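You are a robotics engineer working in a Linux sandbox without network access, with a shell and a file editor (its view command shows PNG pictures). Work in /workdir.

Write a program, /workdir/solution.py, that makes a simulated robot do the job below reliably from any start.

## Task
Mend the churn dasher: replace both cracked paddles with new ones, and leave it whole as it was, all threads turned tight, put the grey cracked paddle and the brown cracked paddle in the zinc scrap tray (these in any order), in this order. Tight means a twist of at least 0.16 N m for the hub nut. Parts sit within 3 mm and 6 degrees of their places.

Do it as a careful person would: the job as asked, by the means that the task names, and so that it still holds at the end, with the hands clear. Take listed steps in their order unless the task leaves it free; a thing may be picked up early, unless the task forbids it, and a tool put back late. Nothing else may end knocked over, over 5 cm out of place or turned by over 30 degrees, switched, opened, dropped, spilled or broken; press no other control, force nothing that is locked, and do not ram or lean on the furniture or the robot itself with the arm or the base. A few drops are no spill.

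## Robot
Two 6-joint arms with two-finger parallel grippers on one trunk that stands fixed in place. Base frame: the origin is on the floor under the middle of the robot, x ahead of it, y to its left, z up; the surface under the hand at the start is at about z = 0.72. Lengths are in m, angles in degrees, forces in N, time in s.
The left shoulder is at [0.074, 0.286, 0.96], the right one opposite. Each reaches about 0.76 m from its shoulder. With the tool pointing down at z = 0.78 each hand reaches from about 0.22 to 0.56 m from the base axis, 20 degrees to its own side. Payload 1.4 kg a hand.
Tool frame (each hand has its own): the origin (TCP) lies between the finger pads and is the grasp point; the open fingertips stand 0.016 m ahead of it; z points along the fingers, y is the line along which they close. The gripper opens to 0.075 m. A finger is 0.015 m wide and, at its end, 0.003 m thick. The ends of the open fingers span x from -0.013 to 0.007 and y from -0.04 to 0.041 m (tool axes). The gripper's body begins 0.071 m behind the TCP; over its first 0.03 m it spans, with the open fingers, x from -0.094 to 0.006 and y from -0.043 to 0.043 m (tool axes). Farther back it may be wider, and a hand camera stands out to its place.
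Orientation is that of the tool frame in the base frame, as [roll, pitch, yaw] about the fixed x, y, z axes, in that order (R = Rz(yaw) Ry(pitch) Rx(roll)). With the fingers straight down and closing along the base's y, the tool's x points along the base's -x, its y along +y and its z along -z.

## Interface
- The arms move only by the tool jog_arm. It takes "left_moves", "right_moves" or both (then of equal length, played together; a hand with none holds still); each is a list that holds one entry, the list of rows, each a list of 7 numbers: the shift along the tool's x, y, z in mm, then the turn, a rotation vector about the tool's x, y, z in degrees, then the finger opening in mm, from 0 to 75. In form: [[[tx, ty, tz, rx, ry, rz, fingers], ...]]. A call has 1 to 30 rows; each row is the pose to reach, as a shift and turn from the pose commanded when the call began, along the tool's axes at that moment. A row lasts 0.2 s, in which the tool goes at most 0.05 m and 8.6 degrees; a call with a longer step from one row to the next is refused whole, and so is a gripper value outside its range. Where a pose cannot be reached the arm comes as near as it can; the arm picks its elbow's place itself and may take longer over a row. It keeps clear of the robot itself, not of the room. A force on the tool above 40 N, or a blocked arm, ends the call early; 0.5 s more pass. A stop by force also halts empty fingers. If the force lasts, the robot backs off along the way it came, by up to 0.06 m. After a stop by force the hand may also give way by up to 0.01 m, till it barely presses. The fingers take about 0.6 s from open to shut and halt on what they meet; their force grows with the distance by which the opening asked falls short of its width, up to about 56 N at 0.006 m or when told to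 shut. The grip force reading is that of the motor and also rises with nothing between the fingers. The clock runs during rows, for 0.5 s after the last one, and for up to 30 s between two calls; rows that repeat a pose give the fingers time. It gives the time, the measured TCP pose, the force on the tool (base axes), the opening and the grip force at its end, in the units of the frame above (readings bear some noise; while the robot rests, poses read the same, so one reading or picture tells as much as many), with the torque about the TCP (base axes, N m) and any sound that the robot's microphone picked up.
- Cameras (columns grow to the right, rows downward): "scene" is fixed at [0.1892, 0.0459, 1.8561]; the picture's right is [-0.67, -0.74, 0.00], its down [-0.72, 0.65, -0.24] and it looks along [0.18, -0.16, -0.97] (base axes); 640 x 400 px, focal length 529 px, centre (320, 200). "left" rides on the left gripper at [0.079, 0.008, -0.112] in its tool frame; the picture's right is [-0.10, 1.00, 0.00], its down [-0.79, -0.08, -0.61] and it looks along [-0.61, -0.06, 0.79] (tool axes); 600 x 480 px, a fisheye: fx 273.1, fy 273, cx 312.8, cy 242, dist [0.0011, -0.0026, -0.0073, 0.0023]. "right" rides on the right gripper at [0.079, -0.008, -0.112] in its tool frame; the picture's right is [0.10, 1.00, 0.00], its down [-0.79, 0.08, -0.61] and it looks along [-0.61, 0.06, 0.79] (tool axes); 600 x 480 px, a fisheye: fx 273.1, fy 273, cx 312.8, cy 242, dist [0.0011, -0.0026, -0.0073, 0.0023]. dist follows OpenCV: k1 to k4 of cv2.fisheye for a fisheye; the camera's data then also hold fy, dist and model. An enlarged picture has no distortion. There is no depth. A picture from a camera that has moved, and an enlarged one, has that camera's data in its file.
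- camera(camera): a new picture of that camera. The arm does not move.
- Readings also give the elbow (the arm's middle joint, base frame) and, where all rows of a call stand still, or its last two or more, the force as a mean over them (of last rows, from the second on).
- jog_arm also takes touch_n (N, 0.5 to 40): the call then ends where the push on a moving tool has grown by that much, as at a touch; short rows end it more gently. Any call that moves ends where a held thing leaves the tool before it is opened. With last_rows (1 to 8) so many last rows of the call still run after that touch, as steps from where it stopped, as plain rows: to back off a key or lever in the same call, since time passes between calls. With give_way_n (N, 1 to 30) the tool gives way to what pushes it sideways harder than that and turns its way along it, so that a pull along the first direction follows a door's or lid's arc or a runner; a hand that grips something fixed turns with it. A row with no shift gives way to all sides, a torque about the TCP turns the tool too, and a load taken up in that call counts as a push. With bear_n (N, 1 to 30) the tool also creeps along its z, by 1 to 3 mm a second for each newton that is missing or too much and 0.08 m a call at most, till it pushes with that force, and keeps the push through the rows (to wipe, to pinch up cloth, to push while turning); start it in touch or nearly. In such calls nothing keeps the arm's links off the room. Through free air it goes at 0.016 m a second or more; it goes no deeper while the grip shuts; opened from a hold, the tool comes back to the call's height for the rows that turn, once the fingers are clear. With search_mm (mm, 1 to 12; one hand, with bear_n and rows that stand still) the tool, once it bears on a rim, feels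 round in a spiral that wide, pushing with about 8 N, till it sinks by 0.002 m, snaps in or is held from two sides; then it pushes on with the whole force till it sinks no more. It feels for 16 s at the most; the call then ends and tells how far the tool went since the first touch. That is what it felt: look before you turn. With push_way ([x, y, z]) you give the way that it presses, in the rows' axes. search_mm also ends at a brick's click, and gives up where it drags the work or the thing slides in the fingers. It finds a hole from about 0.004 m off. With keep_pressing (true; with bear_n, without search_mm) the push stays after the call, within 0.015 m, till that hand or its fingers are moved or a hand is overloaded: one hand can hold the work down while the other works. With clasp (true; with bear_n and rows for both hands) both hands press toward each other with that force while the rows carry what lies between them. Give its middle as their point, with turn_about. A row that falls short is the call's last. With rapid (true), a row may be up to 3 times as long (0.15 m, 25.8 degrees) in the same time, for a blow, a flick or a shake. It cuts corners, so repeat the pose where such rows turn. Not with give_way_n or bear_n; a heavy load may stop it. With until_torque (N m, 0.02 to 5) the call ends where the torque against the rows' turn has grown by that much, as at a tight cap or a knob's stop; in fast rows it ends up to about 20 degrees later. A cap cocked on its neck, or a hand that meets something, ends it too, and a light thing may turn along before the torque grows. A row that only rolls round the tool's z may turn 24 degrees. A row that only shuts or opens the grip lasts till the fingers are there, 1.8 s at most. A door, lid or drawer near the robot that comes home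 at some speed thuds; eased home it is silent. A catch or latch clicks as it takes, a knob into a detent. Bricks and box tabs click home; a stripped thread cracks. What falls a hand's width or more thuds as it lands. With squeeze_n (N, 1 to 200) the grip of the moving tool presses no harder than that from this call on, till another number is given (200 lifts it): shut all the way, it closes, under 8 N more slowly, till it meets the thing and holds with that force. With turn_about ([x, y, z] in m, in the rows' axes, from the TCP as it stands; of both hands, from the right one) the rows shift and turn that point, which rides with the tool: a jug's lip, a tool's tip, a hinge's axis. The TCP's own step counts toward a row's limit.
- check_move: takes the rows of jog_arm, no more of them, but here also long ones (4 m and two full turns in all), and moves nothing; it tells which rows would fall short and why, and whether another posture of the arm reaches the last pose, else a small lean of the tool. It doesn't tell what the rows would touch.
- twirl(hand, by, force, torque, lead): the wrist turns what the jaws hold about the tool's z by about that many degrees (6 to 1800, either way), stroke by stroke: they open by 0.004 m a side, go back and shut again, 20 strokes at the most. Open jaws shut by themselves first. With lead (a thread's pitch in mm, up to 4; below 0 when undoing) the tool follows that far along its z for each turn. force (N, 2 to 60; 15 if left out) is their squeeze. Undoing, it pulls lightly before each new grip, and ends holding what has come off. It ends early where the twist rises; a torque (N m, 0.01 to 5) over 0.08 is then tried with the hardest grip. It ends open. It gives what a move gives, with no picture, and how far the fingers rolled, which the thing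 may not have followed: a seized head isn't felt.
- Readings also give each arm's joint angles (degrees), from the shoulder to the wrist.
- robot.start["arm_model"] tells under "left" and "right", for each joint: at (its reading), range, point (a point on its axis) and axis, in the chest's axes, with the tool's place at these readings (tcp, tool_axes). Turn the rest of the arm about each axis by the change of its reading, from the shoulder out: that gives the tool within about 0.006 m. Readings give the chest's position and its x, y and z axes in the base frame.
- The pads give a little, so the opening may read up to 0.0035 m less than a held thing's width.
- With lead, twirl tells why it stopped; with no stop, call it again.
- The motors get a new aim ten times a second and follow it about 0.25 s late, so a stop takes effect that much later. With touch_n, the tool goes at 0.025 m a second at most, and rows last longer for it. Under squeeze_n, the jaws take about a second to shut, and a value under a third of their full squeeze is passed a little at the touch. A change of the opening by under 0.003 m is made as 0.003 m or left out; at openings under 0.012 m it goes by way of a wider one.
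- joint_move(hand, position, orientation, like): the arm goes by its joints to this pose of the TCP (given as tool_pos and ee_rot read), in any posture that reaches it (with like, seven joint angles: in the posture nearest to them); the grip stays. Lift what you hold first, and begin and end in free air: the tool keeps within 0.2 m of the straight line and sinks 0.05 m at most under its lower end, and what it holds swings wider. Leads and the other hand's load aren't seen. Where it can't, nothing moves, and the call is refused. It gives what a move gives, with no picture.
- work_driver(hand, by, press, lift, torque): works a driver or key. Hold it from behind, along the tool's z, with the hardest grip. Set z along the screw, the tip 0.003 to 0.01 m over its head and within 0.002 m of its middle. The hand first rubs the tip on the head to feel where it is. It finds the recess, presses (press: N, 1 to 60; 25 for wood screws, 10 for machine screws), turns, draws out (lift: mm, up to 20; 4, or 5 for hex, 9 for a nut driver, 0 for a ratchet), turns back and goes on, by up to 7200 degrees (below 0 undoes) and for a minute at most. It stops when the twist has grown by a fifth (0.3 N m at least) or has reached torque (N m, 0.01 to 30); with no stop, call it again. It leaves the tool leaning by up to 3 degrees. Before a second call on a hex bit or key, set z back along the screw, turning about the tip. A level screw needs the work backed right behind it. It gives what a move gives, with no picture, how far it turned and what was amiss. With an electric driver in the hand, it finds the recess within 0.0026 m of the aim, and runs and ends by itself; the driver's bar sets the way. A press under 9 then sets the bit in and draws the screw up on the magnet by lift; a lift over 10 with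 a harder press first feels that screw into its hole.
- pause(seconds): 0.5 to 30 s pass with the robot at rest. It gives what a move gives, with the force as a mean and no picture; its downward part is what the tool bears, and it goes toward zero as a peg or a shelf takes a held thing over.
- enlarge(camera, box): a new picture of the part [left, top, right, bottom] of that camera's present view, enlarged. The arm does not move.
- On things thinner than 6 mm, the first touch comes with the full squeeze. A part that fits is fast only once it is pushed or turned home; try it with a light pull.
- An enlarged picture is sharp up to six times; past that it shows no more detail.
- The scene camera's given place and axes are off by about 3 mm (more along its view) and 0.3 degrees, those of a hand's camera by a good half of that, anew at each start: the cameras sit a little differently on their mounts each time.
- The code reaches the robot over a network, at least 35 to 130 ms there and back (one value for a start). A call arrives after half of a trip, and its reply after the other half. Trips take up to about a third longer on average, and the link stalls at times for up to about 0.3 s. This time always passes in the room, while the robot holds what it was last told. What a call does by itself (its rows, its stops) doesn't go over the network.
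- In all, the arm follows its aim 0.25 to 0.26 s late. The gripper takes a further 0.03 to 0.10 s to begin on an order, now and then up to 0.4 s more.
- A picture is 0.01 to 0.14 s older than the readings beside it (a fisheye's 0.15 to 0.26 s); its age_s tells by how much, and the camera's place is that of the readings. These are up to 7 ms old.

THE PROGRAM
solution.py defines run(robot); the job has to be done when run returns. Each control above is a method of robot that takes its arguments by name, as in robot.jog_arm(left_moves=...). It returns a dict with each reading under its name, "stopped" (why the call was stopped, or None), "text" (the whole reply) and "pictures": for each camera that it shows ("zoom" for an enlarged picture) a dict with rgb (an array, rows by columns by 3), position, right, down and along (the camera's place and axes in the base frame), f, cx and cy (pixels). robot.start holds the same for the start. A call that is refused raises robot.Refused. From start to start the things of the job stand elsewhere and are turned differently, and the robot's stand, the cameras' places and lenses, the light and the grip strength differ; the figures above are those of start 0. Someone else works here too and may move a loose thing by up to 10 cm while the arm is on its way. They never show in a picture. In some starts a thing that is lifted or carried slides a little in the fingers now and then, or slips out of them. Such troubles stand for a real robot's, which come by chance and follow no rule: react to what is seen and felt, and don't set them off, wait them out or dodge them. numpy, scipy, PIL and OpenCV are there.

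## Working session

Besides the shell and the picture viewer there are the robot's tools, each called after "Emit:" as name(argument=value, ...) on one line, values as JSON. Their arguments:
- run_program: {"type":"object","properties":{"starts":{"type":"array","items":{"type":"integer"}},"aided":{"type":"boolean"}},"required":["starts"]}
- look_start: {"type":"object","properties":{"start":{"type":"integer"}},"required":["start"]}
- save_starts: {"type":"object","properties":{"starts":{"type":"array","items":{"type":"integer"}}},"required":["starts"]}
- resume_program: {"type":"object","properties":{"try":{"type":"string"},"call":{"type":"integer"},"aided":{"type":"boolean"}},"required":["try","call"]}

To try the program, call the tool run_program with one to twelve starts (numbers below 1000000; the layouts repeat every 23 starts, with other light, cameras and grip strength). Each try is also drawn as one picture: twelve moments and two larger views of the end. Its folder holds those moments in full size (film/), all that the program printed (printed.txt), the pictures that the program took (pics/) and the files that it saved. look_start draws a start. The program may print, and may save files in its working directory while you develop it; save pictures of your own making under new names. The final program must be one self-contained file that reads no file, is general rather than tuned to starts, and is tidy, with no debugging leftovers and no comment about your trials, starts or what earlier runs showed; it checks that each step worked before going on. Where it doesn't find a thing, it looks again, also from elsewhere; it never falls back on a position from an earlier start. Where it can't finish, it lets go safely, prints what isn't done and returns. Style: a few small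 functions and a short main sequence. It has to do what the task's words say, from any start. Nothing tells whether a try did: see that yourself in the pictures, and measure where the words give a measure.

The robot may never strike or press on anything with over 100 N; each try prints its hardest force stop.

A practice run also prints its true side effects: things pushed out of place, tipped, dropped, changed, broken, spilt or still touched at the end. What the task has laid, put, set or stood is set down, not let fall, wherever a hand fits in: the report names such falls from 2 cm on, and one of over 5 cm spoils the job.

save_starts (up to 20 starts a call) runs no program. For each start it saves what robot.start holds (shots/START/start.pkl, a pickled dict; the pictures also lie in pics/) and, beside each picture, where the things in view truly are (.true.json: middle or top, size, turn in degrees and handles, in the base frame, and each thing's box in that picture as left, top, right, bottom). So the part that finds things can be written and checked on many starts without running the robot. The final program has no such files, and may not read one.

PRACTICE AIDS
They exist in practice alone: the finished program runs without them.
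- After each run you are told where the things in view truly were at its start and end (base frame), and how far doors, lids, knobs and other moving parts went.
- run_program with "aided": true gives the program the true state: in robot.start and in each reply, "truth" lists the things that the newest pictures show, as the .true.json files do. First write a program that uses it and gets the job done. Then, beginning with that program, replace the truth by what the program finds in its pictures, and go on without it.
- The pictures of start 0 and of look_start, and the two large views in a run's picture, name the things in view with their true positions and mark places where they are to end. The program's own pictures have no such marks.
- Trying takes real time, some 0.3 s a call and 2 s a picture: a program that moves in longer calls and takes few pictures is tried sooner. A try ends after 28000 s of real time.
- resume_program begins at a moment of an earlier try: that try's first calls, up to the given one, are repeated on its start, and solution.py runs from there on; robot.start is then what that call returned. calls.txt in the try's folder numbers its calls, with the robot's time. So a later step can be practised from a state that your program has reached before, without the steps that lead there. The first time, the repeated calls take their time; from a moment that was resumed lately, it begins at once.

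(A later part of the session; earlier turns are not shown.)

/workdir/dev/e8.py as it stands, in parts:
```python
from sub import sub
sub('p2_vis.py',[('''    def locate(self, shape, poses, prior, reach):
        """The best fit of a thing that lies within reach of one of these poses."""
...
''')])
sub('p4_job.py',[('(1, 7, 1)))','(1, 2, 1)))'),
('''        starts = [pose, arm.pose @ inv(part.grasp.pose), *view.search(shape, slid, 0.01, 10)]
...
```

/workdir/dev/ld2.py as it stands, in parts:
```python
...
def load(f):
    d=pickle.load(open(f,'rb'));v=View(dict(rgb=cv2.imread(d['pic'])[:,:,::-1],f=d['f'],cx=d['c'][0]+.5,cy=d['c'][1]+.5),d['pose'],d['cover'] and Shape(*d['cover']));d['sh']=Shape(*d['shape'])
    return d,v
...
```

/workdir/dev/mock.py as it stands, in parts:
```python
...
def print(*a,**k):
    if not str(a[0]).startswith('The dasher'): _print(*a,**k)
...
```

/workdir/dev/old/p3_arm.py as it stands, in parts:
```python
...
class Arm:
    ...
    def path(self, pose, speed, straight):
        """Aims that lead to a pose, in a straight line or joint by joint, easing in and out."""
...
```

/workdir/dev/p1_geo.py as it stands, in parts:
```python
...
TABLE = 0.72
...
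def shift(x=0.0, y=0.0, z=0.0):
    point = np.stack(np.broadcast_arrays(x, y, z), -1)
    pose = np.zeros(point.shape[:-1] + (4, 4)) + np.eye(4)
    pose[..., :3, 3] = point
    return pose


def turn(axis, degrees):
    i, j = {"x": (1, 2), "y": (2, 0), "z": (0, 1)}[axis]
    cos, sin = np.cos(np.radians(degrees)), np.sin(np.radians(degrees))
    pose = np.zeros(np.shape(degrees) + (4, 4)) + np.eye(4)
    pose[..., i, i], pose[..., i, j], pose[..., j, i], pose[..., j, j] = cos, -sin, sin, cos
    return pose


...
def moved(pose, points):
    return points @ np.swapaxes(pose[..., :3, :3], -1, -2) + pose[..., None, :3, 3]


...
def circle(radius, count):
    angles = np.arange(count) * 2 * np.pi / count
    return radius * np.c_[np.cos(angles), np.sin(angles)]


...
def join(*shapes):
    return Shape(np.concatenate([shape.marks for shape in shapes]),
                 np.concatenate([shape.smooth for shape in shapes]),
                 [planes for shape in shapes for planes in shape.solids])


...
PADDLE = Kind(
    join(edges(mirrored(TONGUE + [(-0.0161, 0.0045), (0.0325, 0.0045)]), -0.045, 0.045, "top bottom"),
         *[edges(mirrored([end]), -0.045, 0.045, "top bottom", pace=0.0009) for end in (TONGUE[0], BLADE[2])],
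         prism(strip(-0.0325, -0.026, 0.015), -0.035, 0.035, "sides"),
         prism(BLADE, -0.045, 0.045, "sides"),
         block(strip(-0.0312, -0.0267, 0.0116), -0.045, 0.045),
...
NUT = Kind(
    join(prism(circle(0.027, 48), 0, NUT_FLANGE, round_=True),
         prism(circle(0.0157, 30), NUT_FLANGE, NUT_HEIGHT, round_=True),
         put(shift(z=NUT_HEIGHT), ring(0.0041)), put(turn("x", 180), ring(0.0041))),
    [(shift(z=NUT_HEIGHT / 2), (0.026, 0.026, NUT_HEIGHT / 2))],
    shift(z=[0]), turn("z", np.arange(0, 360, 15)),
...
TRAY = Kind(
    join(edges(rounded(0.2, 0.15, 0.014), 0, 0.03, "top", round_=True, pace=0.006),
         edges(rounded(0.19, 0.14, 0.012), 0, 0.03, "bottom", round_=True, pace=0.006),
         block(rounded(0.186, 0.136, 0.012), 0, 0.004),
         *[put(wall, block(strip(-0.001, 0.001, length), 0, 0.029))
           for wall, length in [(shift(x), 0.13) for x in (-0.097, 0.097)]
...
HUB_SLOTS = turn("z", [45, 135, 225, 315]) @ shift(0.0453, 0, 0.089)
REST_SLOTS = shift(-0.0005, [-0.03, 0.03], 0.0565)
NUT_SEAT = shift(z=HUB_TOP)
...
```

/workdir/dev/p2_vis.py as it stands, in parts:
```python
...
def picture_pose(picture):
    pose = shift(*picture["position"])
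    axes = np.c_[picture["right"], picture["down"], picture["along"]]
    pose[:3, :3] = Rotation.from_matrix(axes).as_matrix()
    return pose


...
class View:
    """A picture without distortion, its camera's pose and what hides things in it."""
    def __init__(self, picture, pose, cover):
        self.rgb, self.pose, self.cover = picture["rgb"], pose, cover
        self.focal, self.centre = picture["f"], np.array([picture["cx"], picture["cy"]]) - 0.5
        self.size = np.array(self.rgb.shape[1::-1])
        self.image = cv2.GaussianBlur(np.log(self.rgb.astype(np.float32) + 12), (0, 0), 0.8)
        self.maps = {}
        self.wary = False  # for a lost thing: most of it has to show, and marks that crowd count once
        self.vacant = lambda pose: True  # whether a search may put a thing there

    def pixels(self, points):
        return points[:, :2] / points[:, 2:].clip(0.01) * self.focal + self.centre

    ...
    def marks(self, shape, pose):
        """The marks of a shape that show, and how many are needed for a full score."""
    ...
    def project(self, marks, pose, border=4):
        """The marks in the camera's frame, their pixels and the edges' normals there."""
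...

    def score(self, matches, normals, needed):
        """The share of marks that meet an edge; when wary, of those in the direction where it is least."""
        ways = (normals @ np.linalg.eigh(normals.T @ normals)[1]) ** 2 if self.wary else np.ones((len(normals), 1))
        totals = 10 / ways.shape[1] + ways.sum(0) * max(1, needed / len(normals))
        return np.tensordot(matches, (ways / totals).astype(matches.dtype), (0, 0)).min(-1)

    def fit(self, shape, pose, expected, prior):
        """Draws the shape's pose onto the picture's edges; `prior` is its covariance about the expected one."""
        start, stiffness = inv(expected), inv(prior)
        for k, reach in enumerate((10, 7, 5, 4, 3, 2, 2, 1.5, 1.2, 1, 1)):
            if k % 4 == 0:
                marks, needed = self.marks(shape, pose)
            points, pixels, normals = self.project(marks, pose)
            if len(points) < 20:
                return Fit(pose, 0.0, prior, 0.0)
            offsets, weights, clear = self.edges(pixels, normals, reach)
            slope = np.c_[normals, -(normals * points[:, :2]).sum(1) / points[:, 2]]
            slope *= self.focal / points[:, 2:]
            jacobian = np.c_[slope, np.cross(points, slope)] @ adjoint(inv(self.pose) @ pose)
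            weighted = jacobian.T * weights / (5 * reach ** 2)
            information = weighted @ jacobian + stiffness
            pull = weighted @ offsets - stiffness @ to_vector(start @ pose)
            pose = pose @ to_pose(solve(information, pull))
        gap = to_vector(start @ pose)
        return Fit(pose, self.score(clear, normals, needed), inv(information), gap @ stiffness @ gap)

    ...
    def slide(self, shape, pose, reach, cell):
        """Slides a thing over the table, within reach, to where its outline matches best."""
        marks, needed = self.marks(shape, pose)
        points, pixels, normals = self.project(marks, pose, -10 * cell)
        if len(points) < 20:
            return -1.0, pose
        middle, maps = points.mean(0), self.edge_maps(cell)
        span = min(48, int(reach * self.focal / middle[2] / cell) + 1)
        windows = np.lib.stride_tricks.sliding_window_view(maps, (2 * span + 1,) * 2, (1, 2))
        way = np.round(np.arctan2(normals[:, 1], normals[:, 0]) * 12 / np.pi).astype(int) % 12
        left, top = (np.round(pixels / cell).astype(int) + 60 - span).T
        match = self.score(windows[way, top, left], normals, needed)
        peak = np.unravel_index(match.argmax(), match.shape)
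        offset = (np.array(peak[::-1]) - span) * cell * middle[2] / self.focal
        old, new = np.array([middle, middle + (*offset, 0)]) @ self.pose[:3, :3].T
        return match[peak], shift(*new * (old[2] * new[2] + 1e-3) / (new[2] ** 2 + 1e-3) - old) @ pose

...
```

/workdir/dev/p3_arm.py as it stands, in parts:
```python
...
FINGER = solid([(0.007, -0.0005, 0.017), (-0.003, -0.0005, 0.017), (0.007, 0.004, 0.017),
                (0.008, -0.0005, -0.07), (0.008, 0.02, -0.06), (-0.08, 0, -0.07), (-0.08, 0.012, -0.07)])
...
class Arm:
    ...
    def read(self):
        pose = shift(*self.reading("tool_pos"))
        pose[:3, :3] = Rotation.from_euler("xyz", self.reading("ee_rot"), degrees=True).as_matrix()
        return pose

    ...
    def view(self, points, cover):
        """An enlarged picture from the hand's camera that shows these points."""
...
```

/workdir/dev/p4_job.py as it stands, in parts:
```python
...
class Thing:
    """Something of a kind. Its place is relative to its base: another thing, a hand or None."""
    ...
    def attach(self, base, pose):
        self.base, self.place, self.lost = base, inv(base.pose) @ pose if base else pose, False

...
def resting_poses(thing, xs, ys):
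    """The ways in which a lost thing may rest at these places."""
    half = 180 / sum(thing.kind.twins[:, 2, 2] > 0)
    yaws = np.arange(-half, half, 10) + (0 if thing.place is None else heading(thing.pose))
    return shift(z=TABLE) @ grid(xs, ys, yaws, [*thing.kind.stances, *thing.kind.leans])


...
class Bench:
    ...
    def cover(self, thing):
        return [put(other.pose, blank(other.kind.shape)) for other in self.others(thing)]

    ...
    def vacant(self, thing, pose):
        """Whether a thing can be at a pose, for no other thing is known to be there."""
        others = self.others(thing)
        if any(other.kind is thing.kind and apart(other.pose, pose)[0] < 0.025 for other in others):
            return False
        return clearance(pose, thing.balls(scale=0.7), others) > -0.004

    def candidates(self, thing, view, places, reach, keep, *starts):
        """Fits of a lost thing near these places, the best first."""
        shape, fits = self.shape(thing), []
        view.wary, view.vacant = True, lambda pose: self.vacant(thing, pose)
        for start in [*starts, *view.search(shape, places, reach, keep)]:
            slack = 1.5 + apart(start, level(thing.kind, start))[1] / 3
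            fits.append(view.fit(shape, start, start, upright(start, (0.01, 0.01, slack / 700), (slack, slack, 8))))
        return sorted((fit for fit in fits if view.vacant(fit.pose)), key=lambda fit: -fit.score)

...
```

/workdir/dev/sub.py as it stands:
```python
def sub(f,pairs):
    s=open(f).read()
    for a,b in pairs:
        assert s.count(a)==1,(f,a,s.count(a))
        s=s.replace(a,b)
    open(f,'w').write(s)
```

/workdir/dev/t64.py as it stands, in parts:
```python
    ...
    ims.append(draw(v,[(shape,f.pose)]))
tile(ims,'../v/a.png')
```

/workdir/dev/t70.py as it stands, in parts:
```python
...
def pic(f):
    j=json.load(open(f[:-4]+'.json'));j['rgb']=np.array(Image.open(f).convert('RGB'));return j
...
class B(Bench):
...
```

```bash
cd /workdir/dev; cat > t71.py <<'E'
# scores of true and false candidates for hub, tray and rest in the first scene pictures of all runs
import sys
src=open('t70.py').read().split("if __name__")[0];exec(src)
def truth(st):
    T=[t for s in range(140) if s%23==st%23 for f in glob.glob(f'/workdir/shots/{s}/pics/*.true.json') for t in json.load(open(f))['things']];o={}
    for t in T:
        n={'hub nut':'h','scrap tray':'t','paddle rest':'r'}.get(t['name'])
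        if n: o[n]=shift(*t.get('centre',t.get('top'))[:2],TABLE)@turn('z',t['yaw']+(90 if n=='r' else 0))
    if 'r' not in o:
        P={tuple(t['centre']):t['yaw'] for t in T if t['name']=='paddle' and t['centre'][1]>0};o['r']=shift(*np.mean(list(P),0)[:2],TABLE)@turn('z',list(P.values())[0])
    return o
def bench():
    b=B();b.nut=Thing('n',NUT,NUT_SEAT,b.hub);b.things+=[b.nut]+[Thing('p',PADDLE,s,b.hub) for s in HUB_SLOTS]+[Thing('p',PADDLE,s,b.rest) for s in REST_SLOTS];return b
def runs():
    seen={}
    for d in sorted(glob.glob('/workdir/runs/0[12]*_start*')):
        if int(os.path.basename(d)[:3])>=14: seen[int(d.split('start')[1])]=d
    return sorted(seen.items())
def scene_pics(d):
    s=json.load(open(d+'/pics/000_scene.json'))['position'] if os.path.exists(d+'/pics/000_scene.json') else None
    out=[]
    for f in sorted(glob.glob(d+'/pics/0[01]*_zoom.png')):
        j=json.load(open(f[:-4]+'.json'))
        if j['position'][2]>1.35: out.append((f,j['f']))
    return out
if __name__=='__main__':
  k=int(sys.argv[1])
  xs,ys=np.arange(0.29, 0.75, 0.11), np.arange(-0.55, 0.6, 0.11)
  for st,d in runs()[k::2]:
    P=scene_pics(d)
    if not P: continue
    T=truth(st);b=bench();line=f'{os.path.basename(d):13s}'
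    for th in b.hub,b.tray,b.rest:
        p=pic(P[0][0]);v=View(p,picture_pose(p),join(FINGER,*b.cover(th)))
        C=b.candidates(th,v,resting_poses(th,xs,ys),.55*.11,8)
        ok=lambda f:norm((f.pose-T[th.name])[:2,3])<.03
        t=max([f.score for f in C if ok(f)],default=0);fl=max([f.score for f in C if not ok(f)],default=0)
        e=0
        for f,foc in P[1:]:
            p=pic(f);v=View(p,picture_pose(p),join(FINGER,*b.cover(th)))
            px=v.pixels(moved(inv(v.pose),T[th.name][None,:3,3]))[0]
            if foc>1.5*P[0][1] and norm(px-v.size/2)<60:
                e=max([e]+[c.score for c in b.candidates(th,v,resting_poses(th,*T[th.name][:2,3]),.025,4,T[th.name])])
        line+=f' | {th.name} {t:.2f} f{fl:.2f} e{e:.2f}'+('!' if fl>.8*t else ' ')
        th.attach(None,T[th.name])
    print(line,flush=True)
E
export OMP_NUM_THREADS=1; (timeout 560 python3 t71.py 0 > o1.txt 2>&1 &); timeout 560 python3 t71.py 1 > o2.txt 2>&1; sleep 5; cat o1.txt o2.txt | sort
```

```text
014_start10   | h 0.58 f0.21 e0.68  | t 0.66 f0.37 e0.62  | r 0.62 f0.00 e0.55 
014_start12   | h 0.66 f0.20 e0.76  | t 0.77 f0.39 e0.68  | r 0.60 f0.19 e0.59 
014_start14   | h 0.63 f0.27 e0.63  | t 0.53 f0.49 e0.73! | r 0.57 f0.27 e0.62 
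014_start15   | h 0.68 f0.22 e0.67  | t 0.73 f0.35 e0.72  | r 0.52 f0.25 e0.56 
014_start16   | h 0.62 f0.21 e0.65  | t 0.74 f0.48 e0.64  | r 0.59 f0.00 e0.41 
014_start22   | h 0.65 f0.21 e0.73  | t 0.69 f0.47 e0.67  | r 0.62 f0.26 e0.60 
014_start3    | h 0.65 f0.23 e0.65  | t 0.56 f0.41 e0.54  | r 0.58 f0.27 e0.50 
014_start4    | h 0.61 f0.22 e0.68  | t 0.57 f0.34 e0.55  | r 0.49 f0.28 e0.60 
014_start7    | h 0.61 f0.23 e0.69  | t 0.61 f0.31 e0.54  | r 0.62 f0.22 e0.46 
014_start8    | h 0.60 f0.26 e0.73  | t 0.62 f0.50 e0.75! | r 0.63 f0.20 e0.47 
014_start9    | h 0.61 f0.21 e0.70  | t 0.63 f0.36 e0.74  | r 0.57 f0.19 e0.61 
015_start40   | h 0.59 f0.23 e0.66  | t 0.50 f0.37 e0.72  | r 0.57 f0.21 e0.50 
015_start41   | h 0.54 f0.22 e0.64  | t 0.56 f0.26 e0.61  | r 0.61 f0.31 e0.50 
015_start42   | h 0.63 f0.26 e0.68  | t 0.53 f0.51 e0.63! | r 0.56 f0.25 e0.55 
015_start43   | h 0.61 f0.24 e0.68  | t 0.66 f0.49 e0.76  | r 0.56 f0.00 e0.55 
015_start44   | h 0.61 f0.23 e0.69  | t 0.54 f0.47 e0.64! | r 0.63 f0.37 e0.48 
015_start46   | h 0.61 f0.21 e0.65  | t 0.66 f0.44 e0.71  | r 0.55 f0.00 e0.58 
015_start47   | h 0.67 f0.24 e0.70  | t 0.52 f0.31 e0.65  | r 0.47 f0.26 e0.57 
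015_start52   | h 0.63 f0.23 e0.73  | t 0.60 f0.47 e0.75  | r 0.65 f0.26 e0.65 
015_start54   | h 0.57 f0.28 e0.65  | t 0.58 f0.35 e0.69  | r 0.65 f0.00 e0.53 
015_start59   | h 0.65 f0.25 e0.66  | t 0.69 f0.46 e0.68  | r 0.52 f0.31 e0.54 
018_start100  | h 0.60 f0.19 e0.68  | t 0.65 f0.45 e0.68  | r 0.63 f0.27 e0.62 
018_start101  | h 0.60 f0.27 e0.67  | t 0.67 f0.47 e0.69  | r 0.62 f0.17 e0.49 
018_start105  | h 0.64 f0.23 e0.71  | t 0.75 f0.43 e0.55  | r 0.51 f0.20 e0.59 
018_start111  | h 0.68 f0.22 e0.74  | t 0.54 f0.47 e0.62! | r 0.55 f0.17 e0.62 
018_start120  | h 0.66 f0.20 e0.76  | t 0.57 f0.41 e0.73  | r 0.56 f0.23 e0.61 
018_start122  | h 0.51 f0.23 e0.61  | t 0.66 f0.50 e0.67  | r 0.46 f0.21 e0.55 
018_start135  | h 0.53 f0.25 e0.63  | t 0.54 f0.23 e0.60  | r 0.59 f0.20 e0.44 
020_start102  | h 0.54 f0.23 e0.63  | t 0.65 f0.50 e0.71  | r 0.57 f0.36 e0.56 
020_start107  | h 0.58 f0.28 e0.64  | t 0.63 f0.34 e0.51  | r 0.65 f0.27 e0.61 
020_start201  | h 0.59 f0.18 e0.73  | t 0.54 f0.49 e0.77! | r 0.63 f0.22 e0.48 
020_start202  | h 0.66 f0.20 e0.75  | t 0.64 f0.41 e0.68  | r 0.66 f0.34 e0.55 
020_start203  | h 0.64 f0.17 e0.72  | t 0.68 f0.46 e0.61  | r 0.61 f0.00 e0.57 
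020_start205  | h 0.55 f0.20 e0.67  | t 0.58 f0.47 e0.65! | r 0.59 f0.00 e0.64 
020_start207  | h 0.59 f0.26 e0.68  | t 0.62 f0.48 e0.67  | r 0.59 f0.24 e0.59 
021_start103  | h 0.54 f0.28 e0.67  | t 0.74 f0.45 e0.57  | r 0.42 f0.17 e0.67 
022_start206  | h 0.59 f0.26 e0.60  | t 0.41 f0.43 e0.78! | r 0.50 f0.19 e0.62 
022_start209  | h 0.53 f0.24 e0.64  | t 0.58 f0.40 e0.67  | r 0.62 f0.00 e0.68 
022_start210  | h 0.60 f0.22 e0.68  | t 0.61 f0.49 e0.65! | r 0.62 f0.22 e0.50 
022_start211  | h 0.56 f0.25 e0.67  | t 0.58 f0.47 e0.62  | r 0.66 f0.25 e0.61 
022_start212  | h 0.63 f0.22 e0.71  | t 0.53 f0.42 e0.66! | r 0.51 f0.23 e0.62 
022_start213  | h 0.66 f0.24 e0.72  | t 0.71 f0.41 e0.55  | r 0.59 f0.00 e0.66 
022_start214  | h 0.62 f0.22 e0.75  | t 0.64 f0.28 e0.69  | r 0.55 f0.00 e0.57 
022_start215  | h 0.56 f0.25 e0.70  | t 0.57 f0.68 e0.61! | r 0.59 f0.28 e0.47 
022_start216  | h 0.65 f0.26 e0.73  | t 0.63 f0.41 e0.67  | r 0.54 f0.24 e0.65 
022_start217  | h 0.52 f0.24 e0.62  | t 0.53 f0.33 e0.60  | r 0.59 f0.31 e0.60 
022_start218  | h 0.57 f0.22 e0.62  | t 0.70 f0.47 e0.61  | r 0.61 f0.00 e0.60 
023_start219  | h 0.63 f0.17 e0.68  | t 0.72 f0.42 e0.73  | r 0.49 f0.29 e0.61 
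023_start220  | h 0.58 f0.19 e0.65  | t 0.54 f0.46 e0.75! | r 0.66 f0.00 e0.61 
023_start221  | h 0.63 f0.21 e0.70  | t 0.61 f0.49 e0.54  | r 0.60 f0.28 e0.47 
023_start225  | h 0.59 f0.20 e0.71  | t 0.57 f0.30 e0.63  | r 0.66 f0.29 e0.63 
023_start226  | h 0.61 f0.22 e0.68  | t 0.64 f0.45 e0.63  | r 0.60 f0.29 e0.47 
023_start228  | h 0.55 f0.21 e0.72  | t 0.61 f0.46 e0.64  | r 0.63 f0.24 e0.42 
023_start229  | h 0.55 f0.23 e0.69  | t 0.59 f0.43 e0.80  | r 0.51 f0.00 e0.54 
023_start230  | h 0.66 f0.22 e0.73  | t 0.53 f0.46 e0.75! | r 0.61 f0.37 e0.55 
024_start224  | h 0.62 f0.18 e0.69  | t 0.66 f0.44 e0.76  | r 0.58 f0.36 e0.49 
024_start231  | h 0.58 f0.30 e0.67  | t 0.52 f0.33 e0.77  | r 0.58 f0.00 e0.52 
024_start232  | h 0.61 f0.22 e0.71  | t 0.67 f0.40 e0.69  | r 0.49 f0.28 e0.62 
024_start233  | h 0.61 f0.23 e0.75  | t 0.62 f0.48 e0.58  | r 0.66 f0.30 e0.54 
024_start234  | h 0.59 f0.21 e0.72  | t 0.59 f0.48 e0.77! | r 0.66 f0.28 e0.59 
024_start235  | h 0.59 f0.18 e0.66  | t 0.56 f0.39 e0.63  | r 0.66 f0.25 e0.59 
024_start236  | h 0.60 f0.23 e0.67  | t 0.67 f0.47 e0.71  | r 0.64 f0.24 e0.56 
024_start237  | h 0.61 f0.20 e0.64  | t 0.65 f0.46 e0.48  | r 0.64 f0.24 e0.48 
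024_start238  | h 0.61 f0.28 e0.69  | t 0.59 f0.43 e0.77  | r 0.68 f0.00 e0.56 
024_start239  | h 0.52 f0.25 e0.63  | t 0.74 f0.48 e0.53  | r 0.54 f0.20 e0.58 
025_start0    | h 0.59 f0.21 e0.63  | t 0.46 f0.46 e0.63! | r 0.56 f0.00 e0.58 
025_start11   | h 0.65 f0.23 e0.73  | t 0.57 f0.27 e0.74  | r 0.58 f0.21 e0.58 
025_start129  | h 0.58 f0.25 e0.66  | t 0.52 f0.50 e0.42! | r 0.51 f0.26 e0.60 
025_start13   | h 0.65 f0.20 e0.73  | t 0.73 f0.39 e0.72  | r 0.57 f0.24 e0.64 
025_start200  | h 0.54 f0.18 e0.61  | t 0.62 f0.48 e0.55  | r 0.50 f0.36 e0.58 
025_start204  | h 0.60 f0.28 e0.66  | t 0.56 f0.42 e0.72  | r 0.54 f0.27 e0.57 
025_start208  | h 0.56 f0.24 e0.63  | t 0.60 f0.31 e0.75  | r 0.54 f0.35 e0.58 
025_start222  | h 0.55 f0.19 e0.63  | t 0.59 f0.43 e0.71  | r 0.63 f0.31 e0.48 
025_start223  | h 0.56 f0.18 e0.61  | t 0.52 f0.33 e0.68  | r 0.51 f0.31 e0.49 
025_start227  | h 0.68 f0.22 e0.72  | t 0.58 f0.47 e0.70! | r 0.55 f0.27 e0.54 
025_start48   | h 0.56 f0.21 e0.63  | t 0.60 f0.41 e0.58  | r 0.67 f0.28 e0.58 
025_start51   | h 0.60 f0.25 e0.68  | t 0.72 f0.39 e0.63  | r 0.58 f0.22 e0.61 
026_start240  | h 0.64 f0.24 e0.72  | t 0.67 f0.48 e0.62  | r 0.60 f0.28 e0.56 
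026_start241  | h 0.57 f0.22 e0.71  | t 0.65 f0.46 e0.59  | r 0.66 f0.20 e0.67 
026_start242  | h 0.57 f0.18 e0.65  | t 0.51 f0.48 e0.64! | r 0.48 f0.20 e0.57 
026_start243  | h 0.63 f0.27 e0.62  | t 0.60 f0.46 e0.74  | r 0.66 f0.00 e0.48 
026_start244  | h 0.59 f0.23 e0.65  | t 0.74 f0.49 e0.61  | r 0.65 f0.14 e0.43 
026_start245  | h 0.51 f0.23 e0.62  | t 0.59 f0.49 e0.67! | r 0.53 f0.00 e0.51 
026_start246  | h 0.65 f0.23 e0.72  | t 0.76 f0.27 e0.69  | r 0.62 f0.00 e0.46 
026_start247  | h 0.52 f0.23 e0.58  | t 0.68 f0.56 e0.75! | r 0.62 f0.27 e0.63 
026_start248  | h 0.65 f0.25 e0.73  | t 0.60 f0.39 e0.64  | r 0.54 f0.35 e0.68 
026_start249  | h 0.68 f0.23 e0.73  | t 0.66 f0.27 e0.73  | r 0.58 f0.37 e0.57 
026_start251  | h 0.61 f0.16 e0.70  | t 0.56 f0.46 e0.68! | r 0.57 f0.38 e0.55 
026_start252  | h 0.62 f0.27 e0.66  | t 0.59 f0.49 e0.64! | r 0.58 f0.26 e0.63 
027_start250  | h 0.62 f0.20 e0.64  | t 0.63 f0.47 e0.58  | r 0.51 f0.31 e0.52 
027_start253  | h 0.76 f0.23 e0.79  | t 0.68 f0.38 e0.77  | r 0.49 f0.17 e0.57 
027_start254  | h 0.53 f0.18 e0.63  | t 0.64 f0.43 e0.61  | r 0.61 f0.25 e0.58 
027_start255  | h 0.62 f0.18 e0.66  | t 0.65 f0.44 e0.62  | r 0.69 f0.28 e0.57 
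027_start256  | h 0.57 f0.23 e0.73  | t 0.57 f0.45 e0.63  | r 0.61 f0.19 e0.54 
027_start258  | h 0.61 f0.25 e0.70  | t 0.59 f0.45 e0.67  | r 0.61 f0.21 e0.67 
```

```bash
cd /workdir/dev; cat sub.py; python3 - <<'E'
from sub import sub
sub('p2_vis.py',[
('''    def score(self, matches, normals, needed):
        """The share of marks that meet an edge; when wary, of those in the direction where it is least."""
        ways = (normals @ np.linalg.eigh(normals.T @ normals)[1]) ** 2 if self.wary else np.ones((len(normals), 1))
        totals''','''    def score(self, matches, pixels, normals, needed):
        """The share of marks that meet an edge; when wary, in the direction or on the side where it is least."""
        axes = np.linalg.eigh(normals.T @ normals)[1]
        ways = (normals @ axes) ** 2 if self.wary else np.ones((len(normals), 1))
        if self.all_round:
            beyond = (pixels - pixels.mean(0)) @ axes > 0
            ways = np.c_[ways * beyond, ways * ~beyond]
        totals'''),
('self.score(clear, normals, needed)','self.score(clear, pixels, normals, needed)'),
('self.score(windows[way, top, left], normals, needed)','self.score(windows[way, top, left], pixels, normals, needed)'),
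('''        self.vacant = lambda pose: True''','''        self.all_round = False  # for a large lost thing: each of its sides has to show, as planks match only some
        self.vacant = lambda pose: True'''),
])
sub('p4_job.py',[
('''        view.wary, view.vacant = True, lambda pose: self.vacant(thing, pose)''',
'''        view.wary, view.all_round, view.vacant = True, not thing.kind.grasps, lambda pose: self.vacant(thing, pose)'''),
])
E
cp o1.txt a1.txt; cp o2.txt a2.txt
export OMP_NUM_THREADS=1; (python3 t71.py 0 > o1.txt 2>&1 &); python3 t71.py 1 > o2.txt 2>&1; sleep 15; cat o1.txt o2.txt | sort
```

```text
def sub(f,pairs):
    s=open(f).read()
    for a,b in pairs:
        assert s.count(a)==1,(f,a,s.count(a))
        s=s.replace(a,b)
    open(f,'w').write(s)
Still running in the background as job /tmp/bash_jobs.1000/d3db637bc8ea (pid 14389).
```

```bash
cd /workdir/dev; sleep 20; cat o1.txt o2.txt | sort | tail -100
```

```text
014_start12   | h 0.65 f0.17 e0.72  | t 0.74 f0.18 e0.64  | r 0.57 f0.00 e0.54 
014_start14   | h 0.60 f0.23 e0.56  | t 0.51 f0.18 e0.69  | r 0.54 f0.20 e0.55 
014_start15   | h 0.67 f0.19 e0.64  | t 0.64 f0.15 e0.69  | r 0.51 f0.00 e0.49 
014_start16   | h 0.59 f0.16 e0.63  | t 0.73 f0.14 e0.54  | r 0.55 f0.00 e0.27 
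014_start22   | h 0.65 f0.16 e0.72  | t 0.61 f0.32 e0.62  | r 0.61 f0.21 e0.50 
014_start3    | h 0.62 f0.16 e0.62  | t 0.50 f0.15 e0.38  | r 0.57 f0.07 e0.38 
014_start4    | h 0.58 f0.18 e0.65  | t 0.48 f0.31 e0.47  | r 0.48 f0.19 e0.55 
014_start7    | h 0.54 f0.22 e0.65  | t 0.47 f0.16 e0.44  | r 0.55 f0.24 e0.44 
014_start8    | h 0.58 f0.19 e0.70  | t 0.59 f0.13 e0.71  | r 0.62 f0.00 e0.30 
014_start9    | h 0.56 f0.15 e0.68  | t 0.57 f0.19 e0.67  | r 0.57 f0.25 e0.58 
015_start40   | h 0.55 f0.18 e0.59  | t 0.50 f0.23 e0.72  | r 0.52 f0.00 e0.43 
015_start41   | h 0.52 f0.29 e0.60  | t 0.43 f0.23 e0.45  | r 0.57 f0.23 e0.47 
015_start42   | h 0.60 f0.23 e0.61  | t 0.50 f0.19 e0.54  | r 0.55 f0.00 e0.50 
015_start43   | h 0.56 f0.27 e0.66  | t 0.55 f0.13 e0.71  | r 0.54 f0.00 e0.48 
015_start44   | h 0.59 f0.18 e0.64  | t 0.48 f0.20 e0.50  | r 0.61 f0.32 e0.47 
015_start46   | h 0.62 f0.17 e0.61  | t 0.51 f0.18 e0.66  | r 0.52 f0.13 e0.46 
015_start47   | h 0.62 f0.21 e0.67  | t 0.51 f0.23 e0.60  | r 0.46 f0.00 e0.47 
015_start52   | h 0.60 f0.17 e0.67  | t 0.52 f0.18 e0.74  | r 0.62 f0.25 e0.60 
015_start54   | h 0.57 f0.20 e0.59  | t 0.53 f0.30 e0.67  | r 0.64 f0.00 e0.45 
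015_start59   | h 0.63 f0.16 e0.62  | t 0.68 f0.00 e0.54  | r 0.52 f0.00 e0.46 
018_start100  | h 0.58 f0.19 e0.67  | t 0.50 f0.00 e0.56  | r 0.63 f0.19 e0.59 
018_start101  | h 0.56 f0.22 e0.65  | t 0.65 f0.26 e0.59  | r 0.56 f0.24 e0.40 
018_start105  | h 0.62 f0.19 e0.68  | t 0.70 f0.22 e0.47  | r 0.50 f0.00 e0.53 
018_start111  | h 0.67 f0.18 e0.67  | t 0.55 f0.21 e0.44  | r 0.54 f0.00 e0.59 
018_start120  | h 0.64 f0.17 e0.71  | t 0.50 f0.16 e0.67  | r 0.57 f0.16 e0.53 
018_start122  | h 0.48 f0.17 e0.61  | t 0.64 f0.17 e0.59  | r 0.42 f0.18 e0.53 
018_start135  | h 0.50 f0.20 e0.60  | t 0.50 f0.18 e0.51  | r 0.59 f0.13 e0.43 
020_start102  | h 0.51 f0.19 e0.56  | t 0.64 f0.28 e0.63  | r 0.54 f0.35 e0.39 
020_start107  | h 0.57 f0.26 e0.61  | t 0.55 f0.00 e0.57  | r 0.61 f0.00 e0.53 
020_start201  | h 0.55 f0.20 e0.68  | t 0.49 f0.19 e0.75  | r 0.61 f0.19 e0.46 
020_start202  | h 0.62 f0.18 e0.73  | t 0.62 f0.20 e0.59  | r 0.66 f0.28 e0.45 
020_start203  | h 0.62 f0.15 e0.68  | t 0.60 f0.22 e0.57  | r 0.60 f0.00 e0.56 
020_start205  | h 0.52 f0.16 e0.66  | t 0.47 f0.14 e0.57  | r 0.57 f0.00 e0.59 
020_start207  | h 0.58 f0.18 e0.64  | t 0.59 f0.22 e0.64  | r 0.58 f0.00 e0.48 
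021_start103  | h 0.49 f0.18 e0.62  | t 0.67 f0.43 e0.39  | r 0.54 f0.22 e0.63 
022_start206  | h 0.58 f0.20 e0.53  | t 0.31 f0.41 e0.75! | r 0.51 f0.22 e0.56 
022_start209  | h 0.53 f0.15 e0.60  | t 0.52 f0.17 e0.55  | r 0.62 f0.25 e0.65 
022_start210  | h 0.57 f0.21 e0.68  | t 0.60 f0.13 e0.56  | r 0.62 f0.00 e0.48 
022_start211  | h 0.56 f0.23 e0.64  | t 0.43 f0.00 e0.53  | r 0.63 f0.00 e0.57 
022_start212  | h 0.59 f0.21 e0.66  | t 0.46 f0.37 e0.58! | r 0.50 f0.22 e0.57 
022_start213  | h 0.66 f0.21 e0.68  | t 0.63 f0.33 e0.41  | r 0.59 f0.00 e0.64 
022_start214  | h 0.62 f0.15 e0.73  | t 0.59 f0.14 e0.67  | r 0.50 f0.00 e0.49 
022_start215  | h 0.53 f0.24 e0.64  | t 0.48 f0.59 e0.44! | r 0.58 f0.00 e0.41 
022_start216  | h 0.61 f0.22 e0.67  | t 0.53 f0.20 e0.52  | r 0.52 f0.26 e0.60 
022_start217  | h 0.51 f0.20 e0.60  | t 0.49 f0.29 e0.48  | r 0.44 f0.00 e0.48 
022_start218  | h 0.56 f0.20 e0.61  | t 0.65 f0.23 e0.58  | r 0.55 f0.21 e0.57 
023_start219  | h 0.56 f0.16 e0.62  | t 0.63 f0.27 e0.73  | r 0.49 f0.16 e0.53 
023_start220  | h 0.55 f0.16 e0.64  | t 0.51 f0.18 e0.71  | r 0.62 f0.26 e0.49 
023_start221  | h 0.61 f0.19 e0.63  | t 0.59 f0.14 e0.50  | r 0.58 f0.21 e0.46 
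023_start225  | h 0.58 f0.15 e0.70  | t 0.56 f0.21 e0.50  | r 0.61 f0.22 e0.57 
023_start226  | h 0.58 f0.18 e0.67  | t 0.59 f0.19 e0.60  | r 0.60 f0.28 e0.47 
023_start228  | h 0.54 f0.18 e0.71  | t 0.54 f0.11 e0.72  | r 0.58 f0.00 e0.43 
023_start229  | h 0.52 f0.17 e0.65  | t 0.51 f0.14 e0.77  | r 0.50 f0.00 e0.45 
023_start230  | h 0.64 f0.14 e0.66  | t 0.50 f0.15 e0.73  | r 0.60 f0.25 e0.46 
024_start224  | h 0.61 f0.15 e0.67  | t 0.64 f0.35 e0.74  | r 0.56 f0.22 e0.48 
024_start231  | h 0.57 f0.21 e0.61  | t 0.42 f0.00 e0.71  | r 0.52 f0.00 e0.43 
024_start232  | h 0.57 f0.17 e0.62  | t 0.61 f0.17 e0.64  | r 0.48 f0.20 e0.57 
024_start233  | h 0.58 f0.19 e0.74  | t 0.59 f0.15 e0.50  | r 0.60 f0.00 e0.51 
024_start234  | h 0.58 f0.20 e0.70  | t 0.62 f0.19 e0.75  | r 0.65 f0.00 e0.54 
024_start235  | h 0.57 f0.16 e0.65  | t 0.57 f0.32 e0.50  | r 0.64 f0.00 e0.51 
024_start236  | h 0.58 f0.19 e0.64  | t 0.66 f0.31 e0.58  | r 0.62 f0.00 e0.47 
024_start237  | h 0.61 f0.18 e0.60  | t 0.58 f0.00 e0.33  | r 0.60 f0.26 e0.45 
024_start238  | h 0.59 f0.25 e0.64  | t 0.48 f0.34 e0.75  | r 0.63 f0.00 e0.48 
024_start239  | h 0.50 f0.20 e0.56  | t 0.67 f0.22 e0.46  | r 0.52 f0.33 e0.50 
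025_start0    | h 0.57 f0.15 e0.59  | t 0.42 f0.21 e0.59  | r 0.51 f0.25 e0.57 
025_start11   | h 0.65 f0.16 e0.66  | t 0.46 f0.12 e0.70  | r 0.56 f0.22 e0.51 
025_start129  | h 0.56 f0.21 e0.61  | t 0.39 f0.28 e0.42  | r 0.44 f0.00 e0.48 
025_start13   | h 0.63 f0.19 e0.70  | t 0.54 f0.28 e0.67  | r 0.54 f0.00 e0.61 
025_start200  | h 0.50 f0.24 e0.57  | t 0.44 f0.26 e0.34  | r 0.51 f0.00 e0.54 
025_start204  | h 0.59 f0.19 e0.60  | t 0.44 f0.21 e0.70  | r 0.52 f0.00 e0.53 
025_start208  | h 0.56 f0.22 e0.59  | t 0.56 f0.25 e0.71  | r 0.53 f0.00 e0.56 
025_start222  | h 0.51 f0.17 e0.60  | t 0.54 f0.13 e0.66  | r 0.60 f0.00 e0.48 
025_start223  | h 0.57 f0.13 e0.55  | t 0.42 f0.18 e0.61  | r 0.46 f0.25 e0.42 
025_start227  | h 0.64 f0.18 e0.67  | t 0.47 f0.19 e0.70  | r 0.54 f0.15 e0.46 
025_start48   | h 0.54 f0.18 e0.59  | t 0.52 f0.19 e0.45  | r 0.58 f0.00 e0.56 
025_start51   | h 0.57 f0.18 e0.68  | t 0.60 f0.21 e0.61  | r 0.51 f0.00 e0.56 
026_start240  | h 0.64 f0.22 e0.71  | t 0.60 f0.33 e0.53  | r 0.58 f0.23 e0.48 
026_start241  | h 0.53 f0.18 e0.71  | t 0.61 f0.13 e0.53  | r 0.61 f0.00 e0.59 
026_start242  | h 0.56 f0.16 e0.56  | t 0.39 f0.20 e0.55  | r 0.45 f0.00 e0.47 
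026_start243  | h 0.57 f0.22 e0.53  | t 0.58 f0.20 e0.71  | r 0.64 f0.00 e0.39 
026_start244  | h 0.57 f0.18 e0.62  | t 0.67 f0.13 e0.55  | r 0.63 f0.00 e0.42 
026_start245  | h 0.50 f0.22 e0.60  | t 0.57 f0.16 e0.63  | r 0.51 f0.00 e0.46 
026_start246  | h 0.63 f0.18 e0.70  | t 0.73 f0.18 e0.64  | r 0.60 f0.17 e0.29 
026_start247  | h 0.47 f0.26 e0.57  | t 0.56 f0.37 e0.61  | r 0.60 f0.00 e0.50 
026_start248  | h 0.61 f0.17 e0.66  | t 0.58 f0.20 e0.55  | r 0.54 f0.28 e0.61 
026_start249  | h 0.68 f0.21 e0.70  | t 0.65 f0.22 e0.66  | r 0.56 f0.32 e0.57 
026_start251  | h 0.60 f0.20 e0.64  | t 0.52 f0.21 e0.59  | r 0.55 f0.26 e0.47 
026_start252  | h 0.57 f0.22 e0.61  | t 0.49 f0.25 e0.64  | r 0.57 f0.00 e0.58 
027_start250  | h 0.57 f0.18 e0.60  | t 0.63 f0.13 e0.43  | r 0.51 f0.00 e0.44 
027_start253  | h 0.74 f0.15 e0.78  | t 0.56 f0.09 e0.76  | r 0.49 f0.00 e0.47 
027_start254  | h 0.49 f0.16 e0.62  | t 0.51 f0.22 e0.49  | r 0.57 f0.19 e0.53 
027_start255  | h 0.57 f0.20 e0.64  | t 0.56 f0.13 e0.49  | r 0.64 f0.00 e0.48 
027_start256  | h 0.56 f0.20 e0.72  | t 0.63 f0.17 e0.59  | r 0.60 f0.00 e0.44 
027_start257  | h 0.58 f0.25 e0.67  | t 0.61 f0.23 e0.54  | r 0.67 f0.00 e0.39 
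027_start258  | h 0.58 f0.22 e0.66  | t 0.49 f0.27 e0.64  | r 0.60 f0.00 e0.61 
027_start259  | h 0.62 f0.21 e0.67  | t 0.62 f0.13 e0.71  | r 0.54 f0.00 e0.53 
027_start260  | h 0.49 f0.33 e0.59  | t 0.50 f0.00 e0.61  | r 0.32 f0.24 e0.57 
027_start261  | h 0.57 f0.15 e0.65  | t 0.56 f0.11 e0.64  | r 0.53 f0.00 e0.52 
027_start262  | h 0.49 f0.16 e0.67  | t 0.44 f0.13 e0.00  | r 0.51 f0.21 e0.42 
027_start263  | h 0.62 f0.23 e0.71  | t 0.56 f0.28 e0.61  | r 0.58 f0.28 e0.48 
```

```bash
cd /workdir/dev; cat > t72.py <<'E'
exec(open('t71.py').read().split("if __name__=='__main__':\n  k=")[0])
def draw(view,items,z=1.0):
    im=cv2.resize((255*(view.rgb[:,:,::-1]/255.)**.6).astype(np.uint8),None,fx=z,fy=z,interpolation=cv2.INTER_CUBIC)
    for (s,T),col in zip(items,[(0,255,0),(255,0,255),(0,255,255),(255,255,0)]*5):
        for a in view.project(view.marks(s,T)[0],T)[1]: cv2.circle(im,tuple(np.round(((a+.5)*z-.5)*8).astype(int)),7,col,-1,cv2.LINE_AA,3)
    return im
xs,ys=np.arange(0.29, 0.75, 0.11), np.arange(-0.55, 0.6, 0.11);ims=[]
R=dict(runs())
for st in map(int,sys.argv[1:]):
    d=R[st];P=scene_pics(d);T=truth(st);b=bench();b.hub.attach(None,T['h']);th=b.tray
    p=pic(P[0][0]);v=View(p,picture_pose(p),join(FINGER,*b.cover(th)))
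    C=b.candidates(th,v,resting_poses(th,xs,ys),.55*.11,8)
    print(st,fmt(T['t']),[(fmt(f.pose),round(f.score,2)) for f in C[:5]])
    ok=lambda f:norm((f.pose-T[th.name])[:2,3])<.03
    im=draw(v,[(TRAY.shape,[f for f in C if ok(f)][0].pose),(TRAY.shape,[f for f in C if not ok(f)][0].pose)],1.25);cv2.putText(im,str(st),(5,30),0,1,(0,255,255),2);ims.append(im)
while len(ims)%2: ims.append(ims[0]*0)
cv2.imwrite('../v/a.png',np.vstack([np.hstack(ims[i:i+2]) for i in range(0,len(ims),2)]))
E
OMP_NUM_THREADS=1 python3 t72.py 103 206 215 212 247 224
```

```text
103 [463 -68 720|0 0 152] [('[465 -62 720|0 1 -27]', np.float64(0.67)), ('[465 -63 720|0 1 -27]', np.float64(0.6)), ('[465 -63 720|0 1 -28]', np.float64(0.58)), ('[432 -129 720|-0 -0 -27]', np.float64(0.43)), ('[432 -128 720|-0 0 -27]', np.float64(0.42))]
206 [470 82 720|0 0 14] [('[483 -91 720|0 0 -87]', np.float64(0.41)), ('[470 78 720|-0 0 13]', np.float64(0.31)), ('[469 78 720|-0 0 13]', np.float64(0.3)), ('[471 78 720|-0 0 15]', np.float64(0.29)), ('[470 78 720|-0 0 15]', np.float64(0.29))]
215 [587 -55 720|0 0 179] [('[588 -146 721|-0 -1 -1]', np.float64(0.59)), ('[585 -56 719|1 2 -2]', np.float64(0.48)), ('[586 -56 719|1 1 -2]', np.float64(0.44)), ('[586 -55 719|0 1 -1]', np.float64(0.41)), ('[537 -144 720|-0 -0 -2]', np.float64(0.33))]
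212 [521 -26 720|0 0 -14] [('[519 -29 720|-1 1 -13]', np.float64(0.46)), ('[519 -29 720|-0 1 -13]', np.float64(0.44)), ('[519 -28 720|-0 1 -14]', np.float64(0.41)), ('[510 146 720|-0 -0 -90]', np.float64(0.37)), ('[521 -28 719|-0 0 -16]', np.float64(0.33))]
247 [484 -95 720|0 0 -160] [('[480 -95 720|-1 -0 18]', np.float64(0.56)), ('[481 -96 720|0 -0 19]', np.float64(0.46)), ('[482 -95 720|0 -1 20]', np.float64(0.45)), ('[481 -95 720|-0 -0 21]', np.float64(0.42)), ('[485 -187 720|-1 -0 20]', np.float64(0.37))]
224 [484 -95 720|0 0 -160] [('[479 -97 720|0 1 20]', np.float64(0.64)), ('[478 -97 720|0 2 20]', np.float64(0.63)), ('[479 -97 720|-0 1 20]', np.float64(0.57)), ('[527 95 720|-0 0 -90]', np.float64(0.35)), ('[537 -253 720|-0 0 -74]', np.float64(0.18))]
```

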